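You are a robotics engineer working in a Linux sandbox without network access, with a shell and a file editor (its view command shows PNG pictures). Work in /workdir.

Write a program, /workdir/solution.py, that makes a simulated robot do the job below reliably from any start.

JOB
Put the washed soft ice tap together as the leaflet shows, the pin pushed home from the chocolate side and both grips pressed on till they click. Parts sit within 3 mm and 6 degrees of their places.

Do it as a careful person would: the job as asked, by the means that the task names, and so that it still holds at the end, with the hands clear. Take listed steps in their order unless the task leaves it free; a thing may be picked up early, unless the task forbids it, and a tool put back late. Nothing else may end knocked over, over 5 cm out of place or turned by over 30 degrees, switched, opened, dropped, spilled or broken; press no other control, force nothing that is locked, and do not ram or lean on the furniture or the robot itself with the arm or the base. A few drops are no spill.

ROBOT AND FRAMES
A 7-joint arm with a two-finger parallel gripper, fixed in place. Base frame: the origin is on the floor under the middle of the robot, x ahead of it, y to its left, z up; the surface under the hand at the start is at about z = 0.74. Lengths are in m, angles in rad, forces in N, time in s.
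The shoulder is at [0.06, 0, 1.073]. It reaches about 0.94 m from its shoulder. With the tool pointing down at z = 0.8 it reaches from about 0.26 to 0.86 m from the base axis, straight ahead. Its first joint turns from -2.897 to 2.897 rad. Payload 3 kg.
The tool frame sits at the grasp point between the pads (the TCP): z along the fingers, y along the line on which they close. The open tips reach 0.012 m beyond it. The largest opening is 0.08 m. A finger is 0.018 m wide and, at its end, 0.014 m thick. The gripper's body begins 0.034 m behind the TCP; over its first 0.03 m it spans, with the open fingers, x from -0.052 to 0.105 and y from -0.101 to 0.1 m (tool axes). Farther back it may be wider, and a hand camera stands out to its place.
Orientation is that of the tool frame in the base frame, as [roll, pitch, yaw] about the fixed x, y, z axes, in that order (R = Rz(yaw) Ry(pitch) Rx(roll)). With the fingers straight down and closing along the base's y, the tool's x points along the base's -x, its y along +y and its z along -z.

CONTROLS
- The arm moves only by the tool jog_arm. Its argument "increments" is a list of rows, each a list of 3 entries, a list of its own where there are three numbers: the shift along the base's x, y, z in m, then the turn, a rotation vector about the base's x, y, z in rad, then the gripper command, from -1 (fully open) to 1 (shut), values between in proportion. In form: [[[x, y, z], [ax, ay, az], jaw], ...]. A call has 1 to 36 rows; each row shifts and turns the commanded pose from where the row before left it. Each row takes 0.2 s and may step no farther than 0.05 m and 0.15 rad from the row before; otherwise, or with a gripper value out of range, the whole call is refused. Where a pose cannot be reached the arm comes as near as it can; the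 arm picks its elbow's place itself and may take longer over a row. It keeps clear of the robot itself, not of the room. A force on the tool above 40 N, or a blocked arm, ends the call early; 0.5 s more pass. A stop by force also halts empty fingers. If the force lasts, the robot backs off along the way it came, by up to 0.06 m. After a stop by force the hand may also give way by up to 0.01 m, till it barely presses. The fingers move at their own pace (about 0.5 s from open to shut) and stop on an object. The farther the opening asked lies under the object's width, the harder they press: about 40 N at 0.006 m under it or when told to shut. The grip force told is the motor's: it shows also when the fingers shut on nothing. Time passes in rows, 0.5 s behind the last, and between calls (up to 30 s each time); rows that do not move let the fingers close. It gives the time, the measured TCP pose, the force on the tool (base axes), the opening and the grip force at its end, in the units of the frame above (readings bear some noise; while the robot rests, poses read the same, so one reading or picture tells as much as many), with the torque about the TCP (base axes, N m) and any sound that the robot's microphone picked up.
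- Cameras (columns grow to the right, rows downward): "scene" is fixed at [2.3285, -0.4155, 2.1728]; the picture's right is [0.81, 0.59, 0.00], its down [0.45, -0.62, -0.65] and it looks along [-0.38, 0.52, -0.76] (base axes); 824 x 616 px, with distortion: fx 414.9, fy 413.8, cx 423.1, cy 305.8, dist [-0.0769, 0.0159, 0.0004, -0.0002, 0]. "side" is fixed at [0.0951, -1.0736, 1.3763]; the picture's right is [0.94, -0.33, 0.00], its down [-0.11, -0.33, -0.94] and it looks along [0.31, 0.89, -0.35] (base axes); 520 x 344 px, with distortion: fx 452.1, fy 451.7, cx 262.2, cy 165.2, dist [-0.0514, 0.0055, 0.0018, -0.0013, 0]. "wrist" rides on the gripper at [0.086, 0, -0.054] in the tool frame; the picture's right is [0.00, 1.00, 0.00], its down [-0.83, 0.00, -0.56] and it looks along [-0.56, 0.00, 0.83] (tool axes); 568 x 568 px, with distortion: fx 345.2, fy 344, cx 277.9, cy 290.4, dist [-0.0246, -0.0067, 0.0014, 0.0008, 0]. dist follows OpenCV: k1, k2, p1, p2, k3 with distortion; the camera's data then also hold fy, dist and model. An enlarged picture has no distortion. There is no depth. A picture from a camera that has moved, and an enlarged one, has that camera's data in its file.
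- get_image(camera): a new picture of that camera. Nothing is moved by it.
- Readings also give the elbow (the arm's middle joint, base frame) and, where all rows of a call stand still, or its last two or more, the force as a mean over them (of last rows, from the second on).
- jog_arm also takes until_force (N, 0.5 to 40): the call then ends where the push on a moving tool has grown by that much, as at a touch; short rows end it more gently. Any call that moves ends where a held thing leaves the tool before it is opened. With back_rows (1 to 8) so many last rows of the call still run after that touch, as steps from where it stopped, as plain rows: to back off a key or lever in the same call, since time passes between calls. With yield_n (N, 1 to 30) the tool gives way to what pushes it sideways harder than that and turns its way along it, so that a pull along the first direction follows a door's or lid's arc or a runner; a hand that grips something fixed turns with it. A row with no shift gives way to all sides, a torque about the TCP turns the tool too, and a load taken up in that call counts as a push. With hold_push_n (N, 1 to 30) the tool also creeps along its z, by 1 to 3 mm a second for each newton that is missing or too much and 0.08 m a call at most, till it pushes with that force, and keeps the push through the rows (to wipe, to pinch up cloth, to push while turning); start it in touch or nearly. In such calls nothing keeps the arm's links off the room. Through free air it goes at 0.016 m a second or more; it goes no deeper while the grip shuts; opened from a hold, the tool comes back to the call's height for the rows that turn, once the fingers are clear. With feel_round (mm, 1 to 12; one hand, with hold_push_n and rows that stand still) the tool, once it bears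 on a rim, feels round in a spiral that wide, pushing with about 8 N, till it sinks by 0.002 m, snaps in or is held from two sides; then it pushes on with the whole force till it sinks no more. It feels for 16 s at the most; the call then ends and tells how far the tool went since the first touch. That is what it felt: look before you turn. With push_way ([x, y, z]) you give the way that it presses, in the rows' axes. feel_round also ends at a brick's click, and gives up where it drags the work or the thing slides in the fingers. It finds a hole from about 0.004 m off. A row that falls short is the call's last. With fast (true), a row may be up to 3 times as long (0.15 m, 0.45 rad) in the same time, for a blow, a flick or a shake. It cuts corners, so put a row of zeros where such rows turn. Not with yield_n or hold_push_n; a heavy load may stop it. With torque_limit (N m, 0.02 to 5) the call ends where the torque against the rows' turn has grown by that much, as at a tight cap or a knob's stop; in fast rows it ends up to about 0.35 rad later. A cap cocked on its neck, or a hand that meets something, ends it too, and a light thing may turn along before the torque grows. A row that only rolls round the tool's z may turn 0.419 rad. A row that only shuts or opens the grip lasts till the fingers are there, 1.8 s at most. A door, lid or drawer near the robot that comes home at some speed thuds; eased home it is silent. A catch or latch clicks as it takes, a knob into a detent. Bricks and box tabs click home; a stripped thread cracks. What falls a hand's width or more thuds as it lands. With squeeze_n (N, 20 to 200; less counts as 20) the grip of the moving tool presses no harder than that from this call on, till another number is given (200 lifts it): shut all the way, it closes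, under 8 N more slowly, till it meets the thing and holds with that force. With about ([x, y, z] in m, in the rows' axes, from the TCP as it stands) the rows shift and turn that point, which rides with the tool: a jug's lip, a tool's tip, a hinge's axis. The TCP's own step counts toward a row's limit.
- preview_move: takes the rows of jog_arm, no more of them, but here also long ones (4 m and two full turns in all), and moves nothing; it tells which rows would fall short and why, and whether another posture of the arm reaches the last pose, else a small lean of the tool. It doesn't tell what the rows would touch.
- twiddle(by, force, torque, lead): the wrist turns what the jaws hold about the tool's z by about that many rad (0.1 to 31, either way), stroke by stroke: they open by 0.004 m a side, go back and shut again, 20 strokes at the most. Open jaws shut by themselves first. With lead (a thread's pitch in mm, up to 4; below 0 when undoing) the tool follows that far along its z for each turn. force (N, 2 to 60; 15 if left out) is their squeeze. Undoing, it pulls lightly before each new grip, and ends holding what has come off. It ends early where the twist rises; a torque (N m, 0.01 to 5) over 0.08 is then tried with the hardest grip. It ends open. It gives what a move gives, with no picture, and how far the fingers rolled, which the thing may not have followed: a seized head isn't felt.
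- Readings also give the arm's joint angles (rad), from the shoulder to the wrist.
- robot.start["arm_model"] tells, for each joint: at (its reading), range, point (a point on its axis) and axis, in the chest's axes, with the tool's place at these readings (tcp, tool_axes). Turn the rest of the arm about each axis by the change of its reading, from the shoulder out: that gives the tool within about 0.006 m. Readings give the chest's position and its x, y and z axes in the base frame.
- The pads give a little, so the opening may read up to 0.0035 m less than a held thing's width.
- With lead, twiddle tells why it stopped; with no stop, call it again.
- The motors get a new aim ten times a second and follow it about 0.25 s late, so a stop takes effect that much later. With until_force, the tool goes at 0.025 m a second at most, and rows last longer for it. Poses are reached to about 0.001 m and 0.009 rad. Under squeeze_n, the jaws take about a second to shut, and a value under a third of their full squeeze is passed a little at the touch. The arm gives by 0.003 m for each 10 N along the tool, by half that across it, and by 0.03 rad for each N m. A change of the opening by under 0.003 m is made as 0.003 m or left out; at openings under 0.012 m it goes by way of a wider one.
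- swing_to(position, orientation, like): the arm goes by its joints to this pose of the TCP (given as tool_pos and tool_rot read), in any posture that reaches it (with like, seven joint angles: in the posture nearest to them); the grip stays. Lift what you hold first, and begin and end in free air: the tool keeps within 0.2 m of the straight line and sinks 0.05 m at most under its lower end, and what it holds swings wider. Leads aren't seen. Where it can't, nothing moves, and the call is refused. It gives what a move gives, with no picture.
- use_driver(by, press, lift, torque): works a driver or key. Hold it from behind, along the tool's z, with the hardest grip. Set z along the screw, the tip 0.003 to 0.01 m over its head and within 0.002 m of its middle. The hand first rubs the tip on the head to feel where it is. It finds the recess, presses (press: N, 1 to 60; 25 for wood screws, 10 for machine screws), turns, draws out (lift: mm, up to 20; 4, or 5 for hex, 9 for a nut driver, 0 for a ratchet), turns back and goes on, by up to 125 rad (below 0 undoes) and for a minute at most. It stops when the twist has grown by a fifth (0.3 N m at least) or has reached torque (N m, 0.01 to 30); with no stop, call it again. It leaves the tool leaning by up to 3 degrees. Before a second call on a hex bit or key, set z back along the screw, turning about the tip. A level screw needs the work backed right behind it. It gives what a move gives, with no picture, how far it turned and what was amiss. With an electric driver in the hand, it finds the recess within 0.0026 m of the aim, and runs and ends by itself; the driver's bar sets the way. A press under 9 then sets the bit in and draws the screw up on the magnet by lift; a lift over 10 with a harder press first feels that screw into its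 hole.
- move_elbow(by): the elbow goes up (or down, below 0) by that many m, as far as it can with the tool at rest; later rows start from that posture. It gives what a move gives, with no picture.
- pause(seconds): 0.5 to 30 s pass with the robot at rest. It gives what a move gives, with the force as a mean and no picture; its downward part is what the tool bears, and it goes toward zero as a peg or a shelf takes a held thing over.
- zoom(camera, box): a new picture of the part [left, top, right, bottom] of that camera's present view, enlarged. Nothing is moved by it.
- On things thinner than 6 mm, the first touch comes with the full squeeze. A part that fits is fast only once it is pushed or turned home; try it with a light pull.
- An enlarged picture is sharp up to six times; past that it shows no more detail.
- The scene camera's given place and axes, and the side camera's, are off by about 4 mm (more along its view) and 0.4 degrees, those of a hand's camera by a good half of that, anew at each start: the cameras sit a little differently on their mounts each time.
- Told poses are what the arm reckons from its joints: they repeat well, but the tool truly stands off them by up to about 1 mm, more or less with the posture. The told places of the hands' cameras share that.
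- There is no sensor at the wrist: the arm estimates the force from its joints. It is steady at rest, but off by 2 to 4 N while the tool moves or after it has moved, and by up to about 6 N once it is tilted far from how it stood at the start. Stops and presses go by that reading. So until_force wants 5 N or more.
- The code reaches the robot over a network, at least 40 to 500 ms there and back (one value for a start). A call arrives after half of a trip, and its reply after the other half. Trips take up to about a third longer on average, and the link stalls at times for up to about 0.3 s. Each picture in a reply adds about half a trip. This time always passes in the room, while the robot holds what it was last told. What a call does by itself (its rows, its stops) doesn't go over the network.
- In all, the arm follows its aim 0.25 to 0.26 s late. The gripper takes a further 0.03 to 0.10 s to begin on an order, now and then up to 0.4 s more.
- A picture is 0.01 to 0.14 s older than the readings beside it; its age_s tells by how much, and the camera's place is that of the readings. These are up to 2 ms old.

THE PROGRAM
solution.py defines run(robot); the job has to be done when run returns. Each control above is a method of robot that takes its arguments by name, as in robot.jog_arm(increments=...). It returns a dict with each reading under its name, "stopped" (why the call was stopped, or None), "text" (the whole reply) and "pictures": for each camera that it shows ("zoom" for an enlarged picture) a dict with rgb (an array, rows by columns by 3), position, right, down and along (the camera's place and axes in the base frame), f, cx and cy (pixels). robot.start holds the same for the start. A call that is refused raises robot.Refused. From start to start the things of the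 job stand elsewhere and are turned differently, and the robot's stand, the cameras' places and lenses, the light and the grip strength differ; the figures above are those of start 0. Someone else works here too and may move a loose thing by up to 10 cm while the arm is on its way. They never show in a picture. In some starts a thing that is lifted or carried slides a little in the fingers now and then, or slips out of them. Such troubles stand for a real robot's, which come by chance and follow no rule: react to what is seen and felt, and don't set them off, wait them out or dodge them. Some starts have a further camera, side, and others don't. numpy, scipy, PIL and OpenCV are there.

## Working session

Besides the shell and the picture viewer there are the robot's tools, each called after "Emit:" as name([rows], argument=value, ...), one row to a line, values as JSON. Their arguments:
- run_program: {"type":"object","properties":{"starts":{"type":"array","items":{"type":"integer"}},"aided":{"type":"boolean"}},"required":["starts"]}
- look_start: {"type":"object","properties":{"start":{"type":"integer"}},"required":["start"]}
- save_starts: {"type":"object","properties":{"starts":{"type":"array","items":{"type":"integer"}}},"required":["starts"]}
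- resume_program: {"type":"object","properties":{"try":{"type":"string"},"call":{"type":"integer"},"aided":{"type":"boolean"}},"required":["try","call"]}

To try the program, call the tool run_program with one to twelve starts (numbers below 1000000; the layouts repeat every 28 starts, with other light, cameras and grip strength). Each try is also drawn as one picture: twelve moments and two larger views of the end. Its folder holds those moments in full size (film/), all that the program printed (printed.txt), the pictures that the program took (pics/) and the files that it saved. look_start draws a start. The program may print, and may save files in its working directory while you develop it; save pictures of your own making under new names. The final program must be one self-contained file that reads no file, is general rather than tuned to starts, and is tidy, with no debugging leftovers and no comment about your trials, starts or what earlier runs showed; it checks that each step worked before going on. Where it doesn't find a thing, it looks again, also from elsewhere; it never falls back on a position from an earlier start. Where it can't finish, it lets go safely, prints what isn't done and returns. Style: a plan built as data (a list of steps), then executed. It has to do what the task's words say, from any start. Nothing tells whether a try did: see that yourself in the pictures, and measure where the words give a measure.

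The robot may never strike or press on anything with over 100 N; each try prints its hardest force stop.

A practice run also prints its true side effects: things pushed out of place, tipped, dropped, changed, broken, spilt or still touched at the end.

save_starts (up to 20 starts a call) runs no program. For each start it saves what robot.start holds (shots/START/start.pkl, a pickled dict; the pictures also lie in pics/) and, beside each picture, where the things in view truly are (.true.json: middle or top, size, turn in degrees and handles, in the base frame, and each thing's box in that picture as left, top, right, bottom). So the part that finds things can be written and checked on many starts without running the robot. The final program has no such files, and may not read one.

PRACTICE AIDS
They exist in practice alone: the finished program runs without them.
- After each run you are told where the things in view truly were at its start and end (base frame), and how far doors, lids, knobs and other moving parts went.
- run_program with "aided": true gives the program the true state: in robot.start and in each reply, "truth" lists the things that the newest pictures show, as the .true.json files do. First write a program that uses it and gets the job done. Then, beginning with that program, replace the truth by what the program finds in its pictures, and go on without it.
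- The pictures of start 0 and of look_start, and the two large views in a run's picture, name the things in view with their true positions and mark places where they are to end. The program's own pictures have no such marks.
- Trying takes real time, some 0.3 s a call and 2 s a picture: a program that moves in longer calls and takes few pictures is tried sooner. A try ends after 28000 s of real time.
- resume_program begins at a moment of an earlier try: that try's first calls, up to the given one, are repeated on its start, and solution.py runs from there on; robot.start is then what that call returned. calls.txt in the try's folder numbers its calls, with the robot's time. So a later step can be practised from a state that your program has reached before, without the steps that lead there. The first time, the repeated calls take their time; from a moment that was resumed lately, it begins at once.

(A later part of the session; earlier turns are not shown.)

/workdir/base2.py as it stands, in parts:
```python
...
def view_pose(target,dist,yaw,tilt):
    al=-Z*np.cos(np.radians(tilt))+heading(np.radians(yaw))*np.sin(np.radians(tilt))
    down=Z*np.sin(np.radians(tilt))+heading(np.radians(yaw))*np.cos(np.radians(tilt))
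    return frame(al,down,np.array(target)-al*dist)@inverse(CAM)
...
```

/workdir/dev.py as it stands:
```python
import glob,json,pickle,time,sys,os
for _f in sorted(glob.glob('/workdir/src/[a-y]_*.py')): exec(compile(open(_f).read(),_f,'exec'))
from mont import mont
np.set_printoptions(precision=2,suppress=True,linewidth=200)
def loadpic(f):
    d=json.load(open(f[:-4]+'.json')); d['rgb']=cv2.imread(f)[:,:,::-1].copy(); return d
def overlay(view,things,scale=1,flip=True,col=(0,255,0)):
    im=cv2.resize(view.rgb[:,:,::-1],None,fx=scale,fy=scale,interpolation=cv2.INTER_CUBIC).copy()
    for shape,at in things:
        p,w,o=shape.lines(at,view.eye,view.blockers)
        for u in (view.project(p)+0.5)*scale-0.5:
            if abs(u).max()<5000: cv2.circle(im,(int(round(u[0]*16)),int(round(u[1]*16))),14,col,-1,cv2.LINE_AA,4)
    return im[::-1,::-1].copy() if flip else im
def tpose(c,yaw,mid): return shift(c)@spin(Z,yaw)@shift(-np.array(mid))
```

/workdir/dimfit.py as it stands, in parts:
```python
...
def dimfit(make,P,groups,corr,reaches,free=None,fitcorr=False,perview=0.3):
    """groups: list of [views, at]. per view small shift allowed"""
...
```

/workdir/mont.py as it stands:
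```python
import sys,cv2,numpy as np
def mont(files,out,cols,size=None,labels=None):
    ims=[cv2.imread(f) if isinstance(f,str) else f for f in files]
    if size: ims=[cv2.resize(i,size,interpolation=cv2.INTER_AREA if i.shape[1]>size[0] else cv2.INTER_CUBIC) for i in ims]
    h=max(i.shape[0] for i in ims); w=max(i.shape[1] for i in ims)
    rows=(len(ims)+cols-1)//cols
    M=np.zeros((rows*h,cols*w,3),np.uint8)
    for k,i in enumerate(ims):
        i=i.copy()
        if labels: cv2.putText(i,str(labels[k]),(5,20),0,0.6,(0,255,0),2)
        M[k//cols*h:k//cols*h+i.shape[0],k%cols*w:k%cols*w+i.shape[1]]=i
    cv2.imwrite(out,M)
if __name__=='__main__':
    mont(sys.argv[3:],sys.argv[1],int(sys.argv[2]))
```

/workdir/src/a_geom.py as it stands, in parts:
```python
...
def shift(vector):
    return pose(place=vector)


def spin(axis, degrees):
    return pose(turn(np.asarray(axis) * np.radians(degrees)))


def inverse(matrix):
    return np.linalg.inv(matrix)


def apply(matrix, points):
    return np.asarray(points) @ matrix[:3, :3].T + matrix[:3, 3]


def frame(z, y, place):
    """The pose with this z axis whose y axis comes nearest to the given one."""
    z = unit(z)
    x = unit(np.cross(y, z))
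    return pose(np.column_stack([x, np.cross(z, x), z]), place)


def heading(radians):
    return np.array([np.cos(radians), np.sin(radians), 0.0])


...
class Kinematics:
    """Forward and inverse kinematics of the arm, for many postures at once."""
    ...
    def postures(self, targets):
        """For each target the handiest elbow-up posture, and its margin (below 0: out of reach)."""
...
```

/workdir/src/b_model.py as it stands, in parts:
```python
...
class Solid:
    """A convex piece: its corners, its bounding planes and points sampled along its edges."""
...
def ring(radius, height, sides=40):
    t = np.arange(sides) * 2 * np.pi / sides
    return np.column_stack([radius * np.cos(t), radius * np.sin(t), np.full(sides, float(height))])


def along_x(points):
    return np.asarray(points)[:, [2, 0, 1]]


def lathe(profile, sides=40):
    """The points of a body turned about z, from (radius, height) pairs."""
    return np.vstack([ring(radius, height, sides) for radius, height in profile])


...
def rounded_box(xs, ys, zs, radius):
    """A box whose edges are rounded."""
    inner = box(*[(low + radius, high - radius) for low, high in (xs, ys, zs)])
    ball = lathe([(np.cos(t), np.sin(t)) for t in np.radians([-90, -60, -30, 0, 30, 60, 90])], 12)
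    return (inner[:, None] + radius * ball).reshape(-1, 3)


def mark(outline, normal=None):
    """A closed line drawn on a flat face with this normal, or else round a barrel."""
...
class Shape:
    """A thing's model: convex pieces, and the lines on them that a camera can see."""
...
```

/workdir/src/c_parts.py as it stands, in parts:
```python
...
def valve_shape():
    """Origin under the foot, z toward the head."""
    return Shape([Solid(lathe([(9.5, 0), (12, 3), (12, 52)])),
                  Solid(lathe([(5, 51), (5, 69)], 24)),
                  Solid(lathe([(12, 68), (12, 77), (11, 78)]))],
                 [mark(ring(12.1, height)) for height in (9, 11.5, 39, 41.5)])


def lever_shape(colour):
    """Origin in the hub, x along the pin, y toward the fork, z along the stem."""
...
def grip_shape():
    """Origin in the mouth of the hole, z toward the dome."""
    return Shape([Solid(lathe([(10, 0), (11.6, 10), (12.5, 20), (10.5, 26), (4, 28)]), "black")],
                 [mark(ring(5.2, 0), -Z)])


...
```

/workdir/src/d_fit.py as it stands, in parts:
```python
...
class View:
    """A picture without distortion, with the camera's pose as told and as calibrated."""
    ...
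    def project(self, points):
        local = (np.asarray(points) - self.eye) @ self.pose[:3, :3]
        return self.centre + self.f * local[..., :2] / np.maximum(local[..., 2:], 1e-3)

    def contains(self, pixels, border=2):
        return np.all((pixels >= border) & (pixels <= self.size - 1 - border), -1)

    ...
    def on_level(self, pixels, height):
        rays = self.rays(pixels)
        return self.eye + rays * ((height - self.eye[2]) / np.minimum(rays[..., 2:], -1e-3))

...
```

View /workdir/v/a.png

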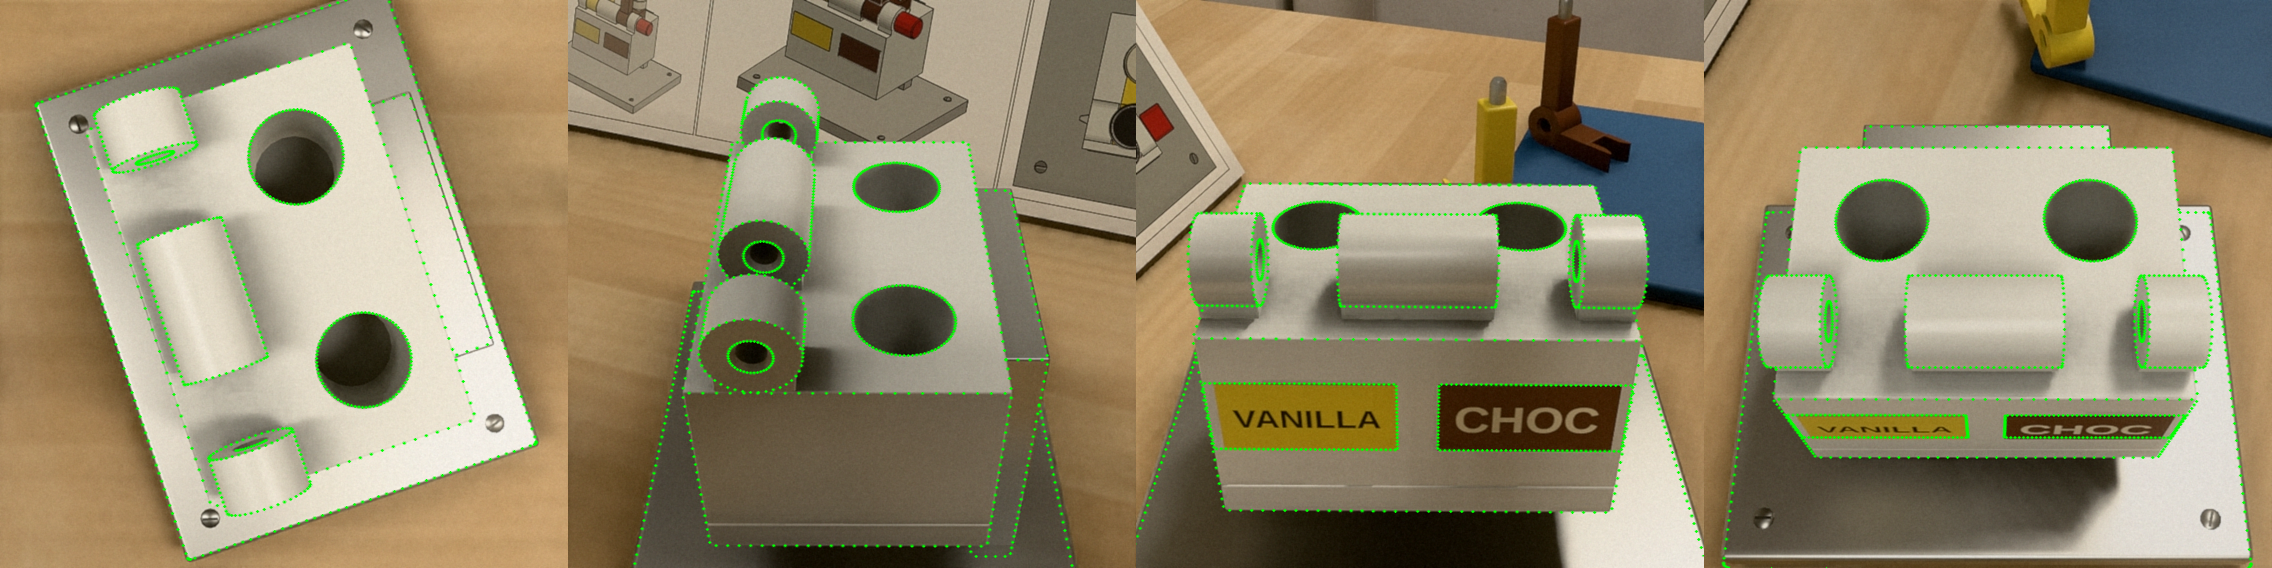

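```bash
cd /workdir; python3 - <<'E'
s=open('t2.py').read()
s=s[:s.index('P=dict')]+'''
P=dict(w=52,y0=-38,y1=35,z0=38,deck=97,pt=10,l0=18.25,l1=37.75,r=11,py=-22,pz=108,hr=4.85,br=12.4,bx=28,by=12,sw=35,sy=46.5,sz=90,a0=5,a1=48.5,b0=61,b1=83)
V=[View(loadpic(f'runs/004_start0/pics/{k:03d}_zoom.png')) for k in (12,17,22,27,32,37)]
G=[[V,shift([0.642,0.143,0.74])@spin(Z,-161.3)]]
P,corr=dimfit(make,P,G,np.eye(4),[3,2,2,1.5,1],free=['hr'],fitcorr=True)
P,corr=dimfit(make,P,G,corr,[1,1,0.6,0.6,0.4,0.4,.4],free=[k for k in P if k not in('w','pz')],fitcorr=True)
pickle.dump(corr,open('corr0.pkl','wb'))
'''
open('t2.py','w').write(s)
E
python3 t2.py
cat > t3.py <<'E'
from dimfit import *
corr=pickle.load(open('corr0.pkl','rb'))
L=lambda r,ks:[View(loadpic(f'runs/{r}/pics/{k:03d}_zoom.png'),corr) for k in ks]
def lever(p):
    g=type('g',(),p); colour='y'
    prongs = [Solid([(side * x, y, z) for x, y in ((g.pi, g.ay-1), (g.w, g.ay-1), (g.w, g.py), (g.pt, g.py), (g.pi, g.pc))
                     for z in (-11, g.pz)], colour) for side in (-1, 1)]
    return Shape([Solid(along_x(lathe([(g.r, -g.w), (g.r, g.w)])), colour),
                  Solid(rounded_box((-g.sx, g.sx), (-g.sy, g.sy), (5, g.sz), 1.5), colour),
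                  Solid(box((-g.w, g.w), (2, g.ay), (-11, g.az)), colour), *prongs,
                  Solid(lathe([(g.tr, 55), (g.tr, g.tz), (g.tt, g.top)], 24), "steel")],
                 [mark(along_x(ring(g.hr, side * g.w)), side * X) for side in (-1, 1)])
P=dict(pi=5.8,ay=28,w=9,py=43,pt=8.2,pc=39,pz=-1,az=-1,r=11,sx=7,sy=6,sz=57,tr=3.5,tz=65,tt=2.3,top=67,hr=4.85)
G=[[L('006_start0',(4,9,14)),tpose([0.639,-0.101,0.789],63,[0,.016,.028])],[L('006_start0',(19,24,4)),tpose([0.667,-0.011,0.789],-145,[0,.016,.028])]]
P,_=dimfit(lever,P,G,corr,[3,2,2,1.5,1],free=['hr'],perview=0.6)
P,_=dimfit(lever,P,G,corr,[1.5,1,1,0.6,0.6,0.4,0.4],perview=0.6)
ims=[overlay(v,[(lever(P),g[1])]) for g,vs in ((G[0],G[0][0][::2]),(G[1],G[1][0][:1])) for v in vs]
def valve(p):
    g=type('g',(),p)
    return Shape([Solid(lathe([(g.r0, 0), (g.r, g.z0), (g.r, g.z1)])),
                  Solid(lathe([(g.rn, 49), (g.rn, 69)], 24)),
                  Solid(lathe([(g.rh, g.z2), (g.rh, g.z3), (g.rt, g.top)]))],
                 [mark(ring(g.rr, height)) for height in (g.a,g.b,g.c,g.d)])
P=dict(r0=9.5,r=12,z0=3,z1=52,rn=5,rh=12,z2=68,z3=77,rt=11,top=78,rr=12.1,a=9,b=11.5,c=39,d=41.5)
G=[[L('007_start0',(3,8)),tpose([0.656,0.357,0.789],0,[0,0,.039])]]
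P,_=dimfit(valve,P,G,corr,[2,2,1.5,1],free=['rn'],perview=0.6)
P,_=dimfit(valve,P,G,corr,[2,1.5,1,1,0.6,0.6,0.4,0.4],perview=0.6,free=[k for k in P if k!='top'])
ims+=[overlay(G[0][0][0],[(valve(P),G[0][1])])]
def pin(p):
    g=type('g',(),p)
    return Shape([Solid(lathe([(g.rb, -g.h), (g.r, 1-g.h), (g.r, -1), (g.rb, 0)]), "red"),
                  Solid(lathe([(g.rs, -1), (g.rs, g.z1), (g.rt, g.z2)], 24), "steel")])
P=dict(rb=8,r=9,h=20,rs=3,z1=103,rt=1.2,z2=109)
G=[[L('006_start0',(29,34,38)),shift([0.551,-0.081,0.762])@spin(X,-90)@shift([0,0,-.0445])]]
P,_=dimfit(pin,P,G,corr,[2,2,1.5,1,1,0.6,0.6,0.4,0.4],perview=0.6)
ims+=[overlay(G[0][0][0],[(pin(P),G[0][1])])]
def grip(p):
    g=type('g',(),p)
    return Shape([Solid(lathe([(g.r0, 0), (g.r1, g.z1), (g.r2, g.z2), (g.r3, g.z3), (g.r4, 28)]), "black")],
                 [mark(ring(g.h, 0), -Z)])
P=dict(r0=10,r1=11.6,z1=10,r2=12.5,z2=20,r3=10.5,z3=26,r4=2,h=5.2)
G=[[L('007_start0',(13,18)),shift([0.47,0.372,0.768])@spin(X,180)],[L('007_start0',(23,27)),shift([0.601,0.272,0.752])@frame(heading(np.radians(-76))+0.05*Z,Z,[0,0,0])@shift([0,0,-.014])],
 [L('007_start13',(13,)),shift([0.588,0.456,0.75])]]
for v in G[2][0]: v.told=v.told@inverse(corr)
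P,_=dimfit(grip,P,G,corr,[3,2,2,1.5,1],free=['h'],perview=0.6)
P,_=dimfit(grip,P,G,corr,[1,1,0.6,0.6,0.4,0.4,.3,.3],perview=0.6)
ims+=[overlay(G[i][0][j],[(grip(P),G[i][1])]) for i,j in ((0,1),(1,0),(2,0))]
mont(ims,'v/a.png',4,(500,500))
E
python3 t3.py | grep -v -e extra -e corr
```

```text
{'w': 52.0, 'y0': -38.0, 'y1': 35.0, 'z0': 38.0, 'deck': 97.0, 'pt': 10.0, 'l0': 18.25, 'l1': 37.75, 'r': 11.0, 'py': -22.0, 'pz': 108.0, 'hr': 4.79, 'br': 12.4, 'bx': 28.0, 'by': 12.0, 'sw': 35.0, 'sy': 46.5, 'sz': 90.0, 'a0': 5.0, 'a1': 48.5, 'b0': 61.0, 'b1': 83.0}
corr [ 0.13 -0.09 -3.31  0.42 -3.61  1.4 ] med res 0.0980104378828223
extra [ 0.11 -0.41  0.   -0.18  0.24 -0.13 -0.03  0.05  0.11  0.17  0.11  0.   -0.05 -0.02  0.04 -0.02  0.04 -0.03]
[641.67 142.86 741.34] [  -0.27    0.07 -161.5 ]
{'w': 52.0, 'y0': -37.28, 'y1': 35.54, 'z0': 37.58, 'deck': 96.8, 'pt': 9.29, 'l0': 18.24, 'l1': 37.68, 'r': 11.04, 'py': -21.28, 'pz': 108.0, 'hr': 4.84, 'br': 12.4, 'bx': 27.98, 'by': 12.69, 'sw': 35.28, 'sy': 47.08, 'sz': 90.29, 'a0': 5.1, 'a1': 48.88, 'b0': 60.8, 'b1': 83.04}
corr [-0.34 -0.34 -3.16 -0.57 -1.67  1.16] med res 0.06850036495046338
extra [ 0.1  -0.41 -0.02 -0.19  0.27 -0.1  -0.04  0.01  0.08  0.15  0.09  0.02 -0.02 -0.03  0.05  0.01  0.07 -0.03]
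[641.46 143.28 741.5 ] [  -0.13    0.05 -161.42]
{'pi': 5.8, 'ay': 28.0, 'w': 9.0, 'py': 43.0, 'pt': 8.2, 'pc': 39.0, 'pz': -1.0, 'az': -1.0, 'r': 11.0, 'sx': 7.0, 'sy': 6.0, 'sz': 57.0, 'tr': 3.5, 'tz': 65.0, 'tt': 2.3, 'top': 67.0, 'hr': 4.98}
[ 651.95 -109.03  761.7 ] [ 0.2  -0.12 62.39]
[657.35   0.81 761.72] [   0.16    0.25 -143.74]
{'pi': 5.72, 'ay': 28.39, 'w': 9.01, 'py': 42.9, 'pt': 7.72, 'pc': 38.44, 'pz': -0.05, 'az': -0.39, 'r': 10.98, 'sx': 6.88, 'sy': 5.88, 'sz': 56.94, 'tr': 3.45, 'tz': 64.77, 'tt': 2.4, 'top': 66.97, 'hr': 4.97}
[ 651.92 -109.11  761.65] [ 0.1  -0.13 62.52]
[657.23   0.56 761.67] [   0.03    0.02 -145.03]
{'r0': 9.5, 'r': 12.0, 'z0': 3.0, 'z1': 52.0, 'rn': 4.87, 'rh': 12.0, 'z2': 68.0, 'z3': 77.0, 'rt': 11.0, 'top': 78.0, 'rr': 12.1, 'a': 9.0, 'b': 11.5, 'c': 39.0, 'd': 41.5}
[654.62 355.8  750.55] [0.19 0.38 2.19]
{'r0': 9.5, 'r': 12.01, 'z0': 3.89, 'z1': 50.66, 'rn': 4.87, 'rh': 11.97, 'z2': 66.97, 'z3': 77.97, 'rt': 12.01, 'top': 78.0, 'rr': 12.07, 'a': 9.25, 'b': 11.46, 'c': 39.39, 'd': 39.39}
[655.56 355.86 749.44] [0.17 0.03 4.36]
{'rb': 7.28, 'r': 9.05, 'h': 20.4, 'rs': 2.67, 'z1': 103.63, 'rt': 0.5, 'z2': 109.45}
[ 550.61 -126.16  761.02] [-89.57 -11.78  -0.38]
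{'r0': 10.0, 'r1': 11.6, 'z1': 10.0, 'r2': 12.5, 'z2': 20.0, 'r3': 10.5, 'z3': 26.0, 'r4': 2.0, 'h': 5.33}
[469.88 371.15 768.14] [-179.81   -1.97   -2.09]
[598.61 285.76 752.72] [ 85.09 -12.02   5.08]
[592.14 456.24 748.36] [ 0.46 -2.26  2.65]
{'r0': 10.36, 'r1': 11.9, 'z1': 11.23, 'r2': 12.3, 'z2': 19.85, 'r3': 10.95, 'z3': 25.0, 'r4': 4.64, 'h': 5.35}
[469.9  371.14 768.11] [-179.93   -0.97   -1.15]
[598.84 285.89 751.98] [ 87.26 -10.69   5.03]
[592.   456.21 748.73] [ 0.19 -0.04  5.  ]
```

View /workdir/v/a.png

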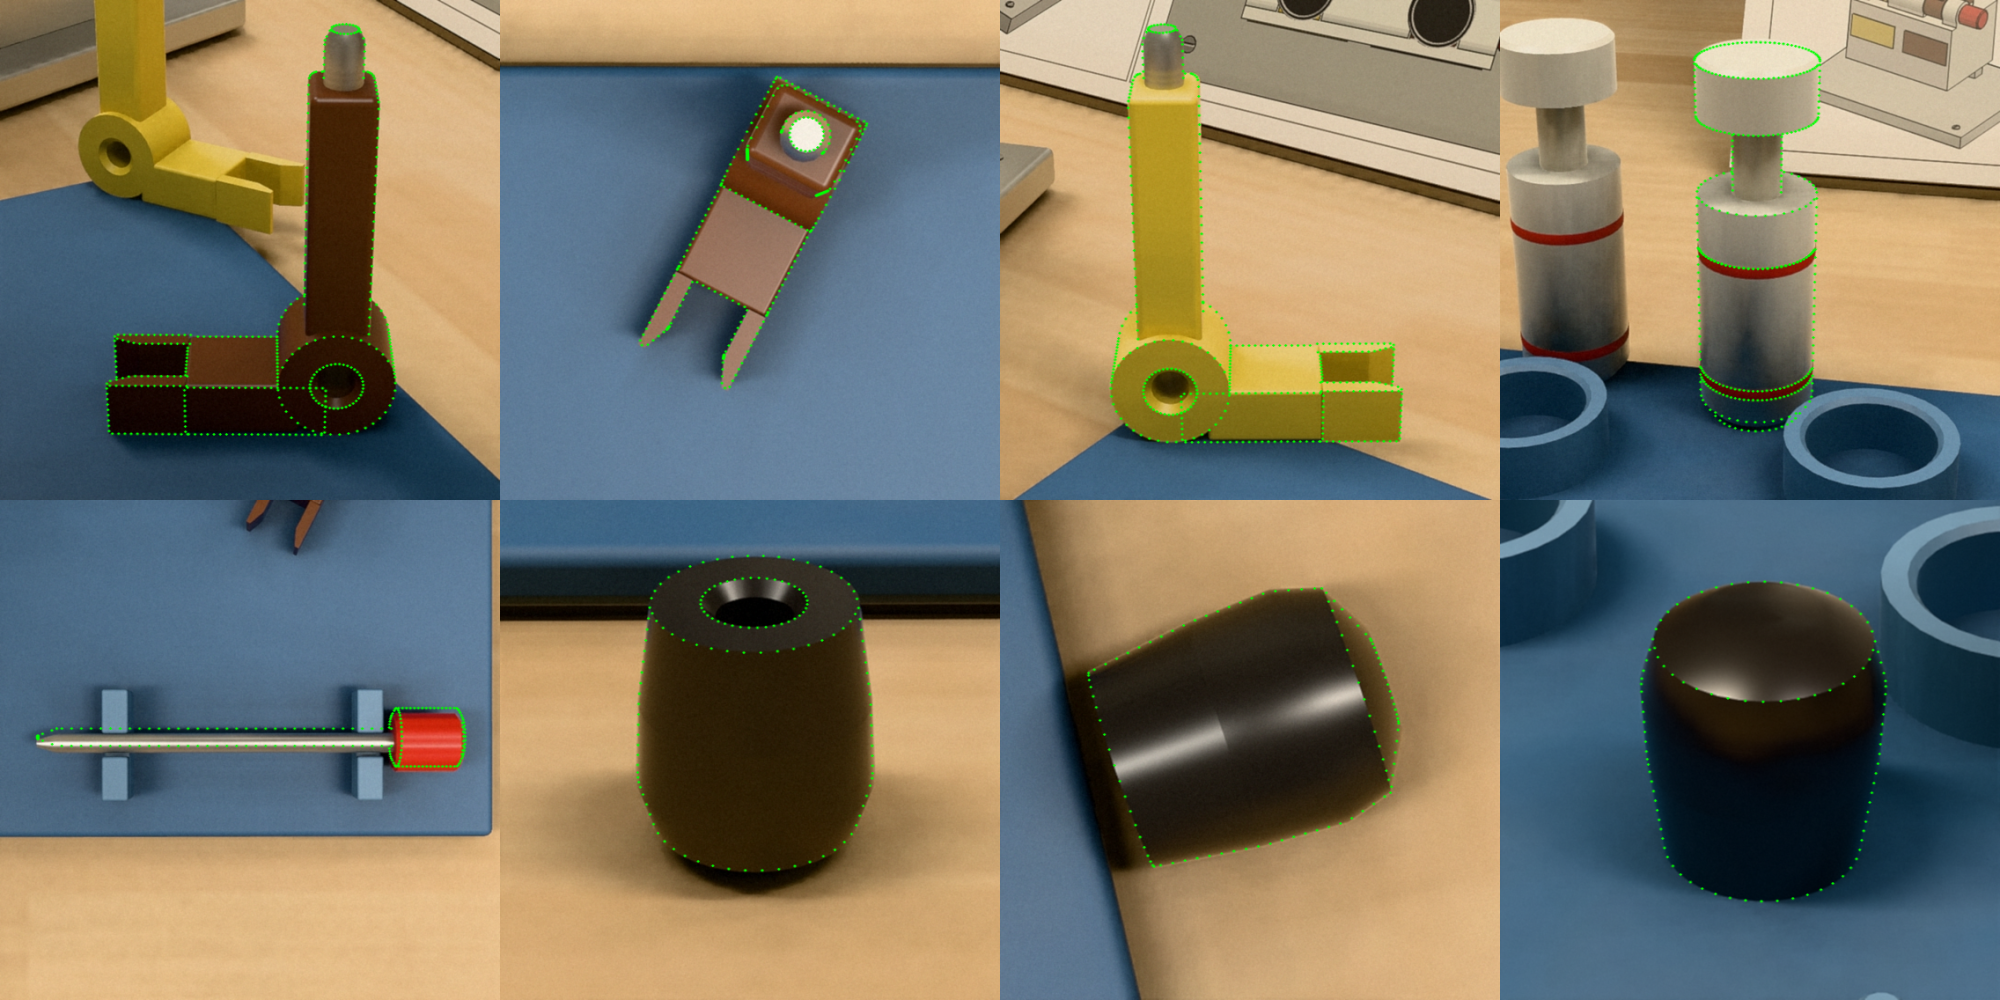

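```bash
cd /workdir
python3 -c "
from mont import *
S=[1,2,3,5,6,7,9,12,15,18,24,26]
mont([f'shots/{s}/pics/000_scene.png' for s in S],'v/a.png',4,(412,308),S)
"
cat > t4.py <<'E'
from dev import *
import collections
sh={'draw valve':(valve_shape(),[0,0,.039]),'vanilla lever':(lever_shape('y'),[0,.016,.028]),'chocolate lever':(lever_shape('b'),[0,.016,.028]),'lever grip':(grip_shape(),[0,0,.014])}
def feat(rgb):
    l=np.log(rgb.astype(float)+4); return np.stack([l[...,0]-l[...,1],l[...,1]-l[...,2],l[...,1]],-1)
for s in range(0,40,2):
    d=pickle.load(open(f'shots/{s}/start.pkl','rb')); v=View(d['pictures']['wrist']); F=feat(v.rgb)
    th=json.load(open(f'shots/{s}/pics/000_wrist.true.json'))['things']
    pin=[t for t in th if t['name']=='pivot pin'][0]; dirn=heading(np.radians(pin['yaw']+90))
    g=np.array([np.array(pin['centre'])*[1,1,0]+[0,0,.74]-dirn*a+np.cross(Z,dirn)*b for a in np.arange(.06,.2,.01) for b in np.arange(0,.5,.01)])
    u=v.project(g); u=u[v.contains(u)&(u[:,1]<380)].astype(int)
    if len(u)<10: continue
    w=np.median(F[u[:,1],u[:,0]],0); out=f'{s} wood {w} '
    seen=set()
    for t in th:
        if t['name'] in sh and t['tilt']==0 and t['name'] not in seen:
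            S,mid=sh[t['name']]; at=tpose(t['centre'],t['yaw'],mid); m=np.zeros((568,568),np.uint8)
            for so in S.solids: cv2.fillConvexPoly(m,cv2.convexHull(v.project(apply(at,so.corners)).astype(np.int32)),1)
            m=cv2.erode(m,np.ones((5,5))); m[380:]=0
            if m.sum()>20: out+=f"{t['name'].split()[-2 if 'lever' in t['name'][-5:] else -1][:4]} {np.median(F[m>0],0)-w} "; seen.add(t['name'])
    bl=F[(F[...,1]<-0.15)&(F[...,0]<-0.2)]; out+=f'blue {np.median(bl,0)-w}'
    print(out)
E
python3 t4.py
```

```text
0 wood [0.21 0.35 5.09] vani [-0.03  1.   -0.21] valv [-0.12 -0.19 -0.48] choc [ 0.46  0.69 -1.43] blue [-0.59 -0.6  -0.62]
2 wood [0.06 0.27 5.39] valv [-0.13 -0.2  -0.3 ] grip [-0.05 -0.09 -1.54] blue [-0.58 -0.57 -0.57]
4 wood [0.2  0.37 5.08] choc [ 0.51  0.41 -1.65] blue [-0.64 -0.62 -0.45]
6 wood [0.2  0.34 5.18] vani [-0.04  1.08 -0.54] choc [ 0.56  0.35 -1.89] blue [-0.61 -0.59 -0.59]
8 wood [0.23 0.36 5.18] valv [-0.13 -0.21 -0.4 ] choc [ 0.43  0.61 -1.54] grip [-0.13 -0.2  -0.76] blue [-0.59 -0.6  -0.64]
10 wood [0.18 0.3  5.16] valv [-0.15 -0.21 -0.22] vani [-0.02  0.89 -0.11] choc [ 0.55  0.32 -1.8 ] grip [-0.16 -0.26 -1.89] blue [-0.7  -0.61 -0.69]
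12 wood [0.24 0.33 5.29] valv [-0.1  -0.15 -0.24] grip [-0.19 -0.5  -1.7 ] blue [-0.6  -0.59 -0.59]
14 wood [0.24 0.37 5.09] valv [-0.15 -0.23 -0.27] vani [-0.02  1.28 -0.27] choc [ 0.56  0.67 -1.87] grip [-0.1  -0.26 -2.  ] blue [-0.68 -0.63 -0.59]
16 wood [0.18 0.29 5.2 ] choc [ 0.54  0.26 -1.64] blue [-0.56 -0.57 -0.45]
18 wood [0.14 0.3  5.14] vani [-0.04  0.63 -0.02] choc [ 0.36  0.58 -1.25] blue [-0.56 -0.58 -0.42]
20 wood [0.17 0.28 5.27] vani [-0.02  1.01 -0.33] choc [ 0.56  0.44 -1.87] blue [-0.6  -0.57 -0.59]
22 wood [0.18 0.33 5.33] vani [-0.03  0.94 -0.24] choc [ 0.51  0.27 -1.72] blue [-0.58 -0.57 -0.6 ]
24 wood [0.19 0.33 5.23] valv [-0.16 -0.35 -1.36] choc [ 0.38  1.03 -1.34] grip [-0.01 -0.04 -1.45] blue [-0.58 -0.59 -0.58]
26 wood [0.21 0.37 5.11] vani [-0.03  0.62 -0.02] choc [ 0.35  0.4  -1.08] blue [-0.53 -0.57 -0.38]
28 wood [0.27 0.37 5.08] valv [-0.13 -0.19 -0.34] vani [-0.03  0.99 -0.14] choc [ 0.47  0.71 -1.45] blue [-0.6  -0.6  -0.56]
30 wood [0.17 0.27 5.31] choc [ 0.4   0.42 -1.36] blue [-0.58 -0.55 -0.53]
32 wood [0.23 0.4  5.07] valv [-0.09 -0.17 -0.99] grip [-0.15 -0.29 -1.85] blue [-0.7  -0.65 -0.64]
34 wood [0.17 0.31 5.2 ] vani [-0.03  0.93 -0.28] choc [ 0.5   0.6  -1.84] blue [-0.59 -0.58 -0.63]
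36 wood [0.21 0.34 5.08] choc [ 0.4   0.04 -1.44] blue [-0.58 -0.58 -0.5 ]
38 wood [0.2  0.41 5.06] valv [-0.14 -0.23 -0.24] vani [-0.04  0.81 -0.23] grip [-0.15 -0.26 -2.92] blue [-0.7  -0.65 -0.59]
```

View /workdir/v/a.png

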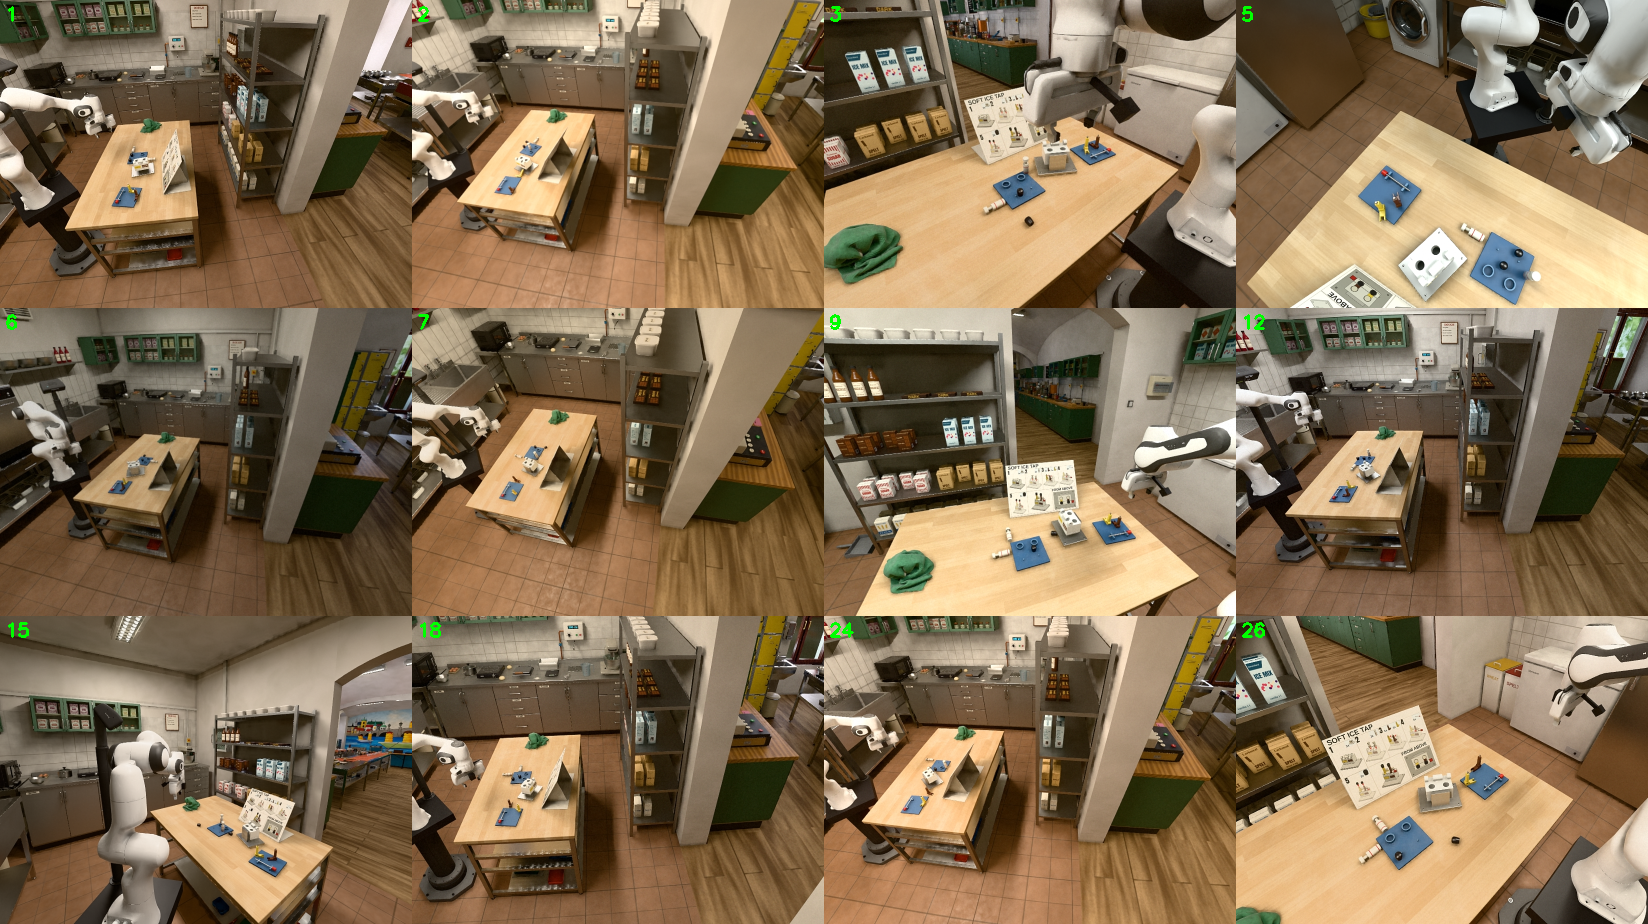

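```bash
cd /workdir; cat src/a_geom.py src/b_model.py src/d_fit.py base2.py > solution.py; cat >> solution.py <<'E'
import pickle
def run(robot):
    K=Kinematics(robot.start); pts=[]
    for name in ('scene','wrist'):
        v=View(robot.start['pictures'][name]); l=np.log(cv2.blur(v.rgb,(3,3)).astype(float)+4)
        r,c=np.nonzero((l[...,0]-l[...,1]<-0.22)&(l[...,1]-l[...,2]<-0.1)&(l[...,2]>3.6))
        if len(r)==0: continue
        P=v.on_level(np.c_[c,r],0.75)-K.shoulder; d=np.linalg.norm(P[:,:2],axis=1)
        pts.append(P[(d>0.35)&(d<0.95)])
        if len(pts[-1])>100: break
    P=np.vstack(pts); b=np.arctan2(P[:,1],P[:,0]); lo,hi=np.degrees(np.percentile(b,[5,95])); mid=(lo+hi)/2
    out=[]
    for off in (-27,0,27):
        c=K.shoulder*[1,1,0]+heading(np.radians(mid+off))*0.65+[0,0,0.74]
        T=view_pose(c,0.48,mid+off,17)
        q,m=K.postures([T])
        o=robot.swing_to(position=T[:3,3].tolist(),orientation=Rotation.from_matrix(T[:3,:3]).as_euler('xyz').tolist(),like=q[0].tolist())
        g=robot.get_image(camera='wrist'); out.append((o,g))
    print(round(lo),round(hi))
    pickle.dump((robot.start,out),open('survey.pkl','wb'))
E
```

```text
(no output)
```

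Emit:
run_program(starts=[0,1,2,3,4,5,6,7,8,9], aided=true)

```text
start 0: the program ran to its end; ended at 7 s after 6 calls; force stops 0; side effects: none; picture: runs/008_start0/film.png
truly, at the start (base frame, m): soft ice tap block middle [0.642, 0.143, 0.8], turned -161.0 degrees; draw valve middle [0.664, 0.4, 0.789], turned -123.0 degrees; vanilla lever middle [0.667, -0.011, 0.789], turned -145.0 degrees; draw valve middle [0.656, 0.357, 0.789], turned 0.0 degrees; chocolate lever middle [0.639, -0.101, 0.789], turned 63.0 degrees; pivot pin middle [0.551, -0.081, 0.762], turned -90.0 degrees; lever grip middle [0.47, 0.372, 0.754], turned 79.0 degrees; lever grip middle [0.601, 0.272, 0.752], turned 166.0 degrees; lever board middle [0.595, -0.075, 0.752], turned -90.0 degrees
truly, at the end (base frame, m): soft ice tap block middle [0.642, 0.143, 0.8], turned -161.0 degrees; draw valve middle [0.664, 0.4, 0.789], turned -123.0 degrees; vanilla lever middle [0.667, -0.011, 0.789], turned -145.0 degrees; draw valve middle [0.656, 0.357, 0.789], turned 0.0 degrees; chocolate lever middle [0.639, -0.101, 0.789], turned 63.0 degrees; pivot pin middle [0.551, -0.081, 0.762], turned -90.0 degrees; lever grip middle [0.47, 0.372, 0.754], turned 79.0 degrees; lever grip middle [0.601, 0.272, 0.752], turned 166.0 degrees; valve board middle [0.595, 0.365, 0.751], turned -90.0 degrees
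-14 35

start 1: the program ran to its end; ended at 7 s after 6 calls; force stops 0; side effects: none; picture: runs/008_start1/film.png
truly, at the start (base frame, m): soft ice tap block middle [0.365, 0.644, 0.8], turned 54.0 degrees; draw valve middle [0.071, 0.759, 0.752], turned -136.0 degrees; vanilla lever middle [0.505, 0.454, 0.789], turned -55.0 degrees; draw valve middle [0.309, 0.764, 0.752], turned -45.0 degrees; chocolate lever middle [0.574, 0.434, 0.789], turned -139.0 degrees; pivot pin middle [0.473, 0.377, 0.762], turned -55.0 degrees; lever grip middle [0.145, 0.694, 0.764], turned -110.0 degrees; lever grip middle [0.197, 0.643, 0.764], turned -98.0 degrees; valve board middle [0.198, 0.714, 0.751], turned -45.0 degrees
truly, at the end (base frame, m): soft ice tap block middle [0.365, 0.644, 0.8], turned 54.0 degrees; draw valve middle [0.071, 0.759, 0.752], turned -136.0 degrees; vanilla lever middle [0.505, 0.454, 0.789], turned -55.0 degrees; draw valve middle [0.309, 0.764, 0.752], turned -45.0 degrees; chocolate lever middle [0.574, 0.434, 0.789], turned -139.0 degrees; pivot pin middle [0.473, 0.377, 0.762], turned -55.0 degrees; lever grip middle [0.145, 0.694, 0.764], turned -110.0 degrees; lever grip middle [0.197, 0.643, 0.764], turned -98.0 degrees; valve board middle [0.198, 0.714, 0.751], turned -45.0 degrees
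35 82

start 2: the program ran to its end; ended at 7 s after 6 calls; force stops 0; side effects: none; picture: runs/008_start2/film.png
truly, at the start (base frame, m): soft ice tap block middle [0.438, 0.626, 0.8], turned 27.0 degrees; draw valve middle [0.148, 0.822, 0.752], turned 39.0 degrees; vanilla lever middle [0.483, 0.561, 0.759], turned 133.0 degrees; draw valve middle [0.245, 0.734, 0.789], turned 38.0 degrees; chocolate lever middle [0.626, 0.455, 0.789], turned 68.0 degrees; pivot pin middle [0.517, 0.403, 0.762], turned -45.0 degrees; lever grip middle [0.114, 0.739, 0.752], turned -43.0 degrees; lever grip middle [0.177, 0.694, 0.764], turned 127.0 degrees
truly, at the end (base frame, m): soft ice tap block middle [0.438, 0.626, 0.8], turned 27.0 degrees; draw valve middle [0.148, 0.822, 0.752], turned 39.0 degrees; vanilla lever middle [0.483, 0.561, 0.759], turned 133.0 degrees; draw valve middle [0.245, 0.734, 0.789], turned 38.0 degrees; chocolate lever middle [0.626, 0.455, 0.789], turned 68.0 degrees; pivot pin middle [0.517, 0.403, 0.762], turned -45.0 degrees; lever grip middle [0.114, 0.739, 0.752], turned -43.0 degrees; lever grip middle [0.177, 0.694, 0.764], turned 127.0 degrees; valve board middle [0.239, 0.735, 0.751], turned -58.0 degrees
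37 74

start 3: the program ran to its end; ended at 9 s after 6 calls; force stops 0; side effects: none; picture: runs/008_start3/film.png
truly, at the start (base frame, m): soft ice tap block middle [0.573, 0.156, 0.8], turned 62.0 degrees; draw valve middle [0.515, 0.485, 0.752], turned 0.0 degrees; vanilla lever middle [0.556, -0.034, 0.789], turned 53.0 degrees; draw valve middle [0.6, 0.292, 0.789], turned -15.0 degrees; chocolate lever middle [0.562, -0.098, 0.789], turned -97.0 degrees; pivot pin middle [0.495, -0.065, 0.762], turned -97.0 degrees; lever grip middle [0.391, 0.424, 0.752], turned 89.0 degrees; lever grip middle [0.508, 0.381, 0.764], turned -91.0 degrees
truly, at the end (base frame, m): soft ice tap block middle [0.573, 0.156, 0.8], turned 62.0 degrees; draw valve middle [0.515, 0.485, 0.752], turned 0.0 degrees; vanilla lever middle [0.556, -0.034, 0.789], turned 53.0 degrees; draw valve middle [0.6, 0.292, 0.789], turned -15.0 degrees; chocolate lever middle [0.562, -0.098, 0.789], turned -97.0 degrees; pivot pin middle [0.495, -0.065, 0.762], turned -97.0 degrees; lever grip middle [0.391, 0.424, 0.752], turned 89.0 degrees; lever grip middle [0.508, 0.381, 0.764], turned -91.0 degrees; valve board middle [0.545, 0.365, 0.751], turned -90.0 degrees
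-12 43

start 4: the program ran to its end; ended at 6 s after 6 calls; force stops 0; side effects: none; picture: runs/008_start4/film.png
truly, at the start (base frame, m): soft ice tap block middle [0.64, 0.169, 0.8], turned -76.0 degrees; draw valve middle [0.65, 0.445, 0.789], turned -144.0 degrees; vanilla lever middle [0.657, 0.058, 0.748], turned -130.0 degrees; draw valve middle [0.548, 0.389, 0.789], turned 36.0 degrees; chocolate lever middle [0.608, -0.093, 0.789], turned 172.0 degrees; pivot pin middle [0.535, -0.082, 0.762], turned -94.0 degrees; lever grip middle [0.57, 0.332, 0.764], turned 156.0 degrees; lever grip middle [0.746, 0.319, 0.752], turned -107.0 degrees; lever board middle [0.579, -0.08, 0.752], turned -94.0 degrees
truly, at the end (base frame, m): soft ice tap block middle [0.64, 0.169, 0.8], turned -76.0 degrees; draw valve middle [0.65, 0.445, 0.789], turned -144.0 degrees; vanilla lever middle [0.657, 0.058, 0.748], turned -130.0 degrees; draw valve middle [0.548, 0.389, 0.789], turned 36.0 degrees; chocolate lever middle [0.608, -0.093, 0.789], turned 172.0 degrees; pivot pin middle [0.535, -0.082, 0.762], turned -94.0 degrees; lever grip middle [0.57, 0.332, 0.764], turned 156.0 degrees; lever grip middle [0.746, 0.319, 0.752], turned -107.0 degrees; valve board middle [0.591, 0.389, 0.751], turned -86.0 degrees
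-13 43

start 5: the program ran to its end; ended at 7 s after 6 calls; force stops 0; side effects: none; picture: runs/008_start5/film.png
truly, at the start (base frame, m): soft ice tap block middle [0.438, 0.616, 0.8], turned -151.0 degrees; draw valve middle [0.295, 0.561, 0.752], turned 45.0 degrees; vanilla lever middle [0.57, 0.43, 0.789], turned -3.0 degrees; draw valve middle [0.173, 0.722, 0.789], turned 27.0 degrees; chocolate lever middle [0.515, 0.397, 0.789], turned -172.0 degrees; pivot pin middle [0.51, 0.329, 0.762], turned -49.0 degrees; lever grip middle [0.178, 0.656, 0.764], turned -157.0 degrees; lever grip middle [0.235, 0.677, 0.764], turned -116.0 degrees; valve board middle [0.233, 0.679, 0.751], turned -45.0 degrees
truly, at the end (base frame, m): soft ice tap block middle [0.438, 0.616, 0.8], turned -151.0 degrees; draw valve middle [0.295, 0.561, 0.752], turned 45.0 degrees; vanilla lever middle [0.57, 0.43, 0.789], turned -3.0 degrees; draw valve middle [0.173, 0.722, 0.789], turned 27.0 degrees; chocolate lever middle [0.515, 0.397, 0.789], turned -172.0 degrees; pivot pin middle [0.51, 0.329, 0.762], turned -49.0 degrees; lever grip middle [0.178, 0.656, 0.764], turned -157.0 degrees; lever grip middle [0.235, 0.677, 0.764], turned -116.0 degrees; valve board middle [0.233, 0.679, 0.751], turned -45.0 degrees
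32 80

start 6: the program ran to its end; ended at 7 s after 6 calls; force stops 0; side effects: none; picture: runs/008_start6/film.png
truly, at the start (base frame, m): soft ice tap block middle [0.392, 0.616, 0.8], turned -108.0 degrees; draw valve middle [0.316, 0.834, 0.752], turned 127.0 degrees; vanilla lever middle [0.52, 0.492, 0.789], turned 43.0 degrees; draw valve middle [0.196, 0.618, 0.752], turned 138.0 degrees; chocolate lever middle [0.595, 0.443, 0.789], turned -144.0 degrees; pivot pin middle [0.514, 0.4, 0.762], turned -40.0 degrees; lever grip middle [0.139, 0.786, 0.752], turned 36.0 degrees; lever grip middle [0.235, 0.736, 0.764], turned -121.0 degrees
truly, at the end (base frame, m): soft ice tap block middle [0.392, 0.616, 0.8], turned -108.0 degrees; draw valve middle [0.316, 0.834, 0.752], turned 127.0 degrees; vanilla lever middle [0.52, 0.492, 0.789], turned 43.0 degrees; draw valve middle [0.196, 0.618, 0.752], turned 138.0 degrees; chocolate lever middle [0.595, 0.443, 0.789], turned -144.0 degrees; pivot pin middle [0.514, 0.4, 0.762], turned -40.0 degrees; lever grip middle [0.139, 0.786, 0.752], turned 36.0 degrees; lever grip middle [0.235, 0.736, 0.764], turned -121.0 degrees; valve board middle [0.233, 0.75, 0.751], turned -45.0 degrees
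36 79

start 7: the program ran to its end; ended at 9 s after 6 calls; force stops 0; side effects: none; picture: runs/008_start7/film.png
truly, at the start (base frame, m): soft ice tap block middle [0.452, 0.639, 0.8], turned -149.0 degrees; draw valve middle [0.233, 0.57, 0.752], turned 128.0 degrees; vanilla lever middle [0.62, 0.423, 0.789], turned 114.0 degrees; draw valve middle [0.352, 0.72, 0.789], turned 11.0 degrees; chocolate lever middle [0.505, 0.477, 0.779], turned -54.0 degrees; pivot pin middle [0.552, 0.368, 0.762], turned -45.0 degrees; lever grip middle [0.278, 0.836, 0.752], turned 169.0 degrees; lever grip middle [0.222, 0.749, 0.764], turned -16.0 degrees; valve board middle [0.274, 0.714, 0.751], turned -47.0 degrees
truly, at the end (base frame, m): soft ice tap block middle [0.452, 0.639, 0.8], turned -149.0 degrees; draw valve middle [0.233, 0.57, 0.752], turned 128.0 degrees; vanilla lever middle [0.62, 0.423, 0.789], turned 114.0 degrees; draw valve middle [0.352, 0.72, 0.789], turned 11.0 degrees; chocolate lever middle [0.505, 0.477, 0.779], turned -54.0 degrees; pivot pin middle [0.552, 0.368, 0.762], turned -45.0 degrees; lever grip middle [0.278, 0.836, 0.752], turned 169.0 degrees; lever grip middle [0.222, 0.749, 0.764], turned -16.0 degrees; valve board middle [0.274, 0.714, 0.751], turned -47.0 degrees
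33 70

start 8: the program ran to its end; ended at 8 s after 6 calls; force stops 0; side effects: none; picture: runs/008_start8/film.png
truly, at the start (base frame, m): soft ice tap block middle [0.632, 0.164, 0.8], turned 119.0 degrees; draw valve middle [0.565, 0.384, 0.789], turned 37.0 degrees; vanilla lever middle [0.671, 0.065, 0.748], turned -95.0 degrees; draw valve middle [0.477, 0.406, 0.752], turned -92.0 degrees; chocolate lever middle [0.596, -0.078, 0.789], turned 17.0 degrees; pivot pin middle [0.55, -0.085, 0.762], turned -94.0 degrees; lever grip middle [0.586, 0.431, 0.764], turned 2.0 degrees; lever grip middle [0.588, 0.333, 0.764], turned -113.0 degrees; valve board middle [0.595, 0.365, 0.751], turned -90.0 degrees
truly, at the end (base frame, m): soft ice tap block middle [0.632, 0.164, 0.8], turned 119.0 degrees; draw valve middle [0.565, 0.384, 0.789], turned 37.0 degrees; vanilla lever middle [0.671, 0.065, 0.748], turned -95.0 degrees; draw valve middle [0.477, 0.406, 0.752], turned -92.0 degrees; chocolate lever middle [0.596, -0.078, 0.789], turned 17.0 degrees; pivot pin middle [0.55, -0.085, 0.762], turned -94.0 degrees; lever grip middle [0.586, 0.431, 0.764], turned 2.0 degrees; lever grip middle [0.588, 0.333, 0.764], turned -113.0 degrees; soft ice tap leaflet middle [0.895, 0.144, 0.873], turned -84.0 degrees; valve board middle [0.595, 0.365, 0.751], turned -90.0 degrees
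-15 -3

start 9: the program ran to its end; ended at 6 s after 6 calls; force stops 0; side effects: none; picture: runs/008_start9/film.png
truly, at the start (base frame, m): soft ice tap block middle [0.661, 0.138, 0.8], turned 179.0 degrees; draw valve middle [0.618, 0.494, 0.752], turned 1.0 degrees; vanilla lever middle [0.65, -0.091, 0.789], turned -96.0 degrees; draw valve middle [0.722, 0.441, 0.752], turned -92.0 degrees; chocolate lever middle [0.613, -0.123, 0.789], turned -96.0 degrees; pivot pin middle [0.546, -0.092, 0.762], turned -96.0 degrees; lever grip middle [0.663, 0.222, 0.752], turned 146.0 degrees; lever grip middle [0.597, 0.346, 0.764], turned -134.0 degrees; lever board middle [0.59, -0.091, 0.752], turned -96.0 degrees
truly, at the end (base frame, m): soft ice tap block middle [0.661, 0.138, 0.8], turned 179.0 degrees; draw valve middle [0.618, 0.494, 0.752], turned 1.0 degrees; vanilla lever middle [0.65, -0.091, 0.789], turned -96.0 degrees; draw valve middle [0.722, 0.441, 0.752], turned -92.0 degrees; chocolate lever middle [0.613, -0.123, 0.789], turned -96.0 degrees; pivot pin middle [0.546, -0.092, 0.762], turned -96.0 degrees; lever grip middle [0.663, 0.222, 0.752], turned 146.0 degrees; lever grip middle [0.597, 0.346, 0.764], turned -134.0 degrees; valve board middle [0.597, 0.368, 0.751], turned -89.0 degrees
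-15 41
```

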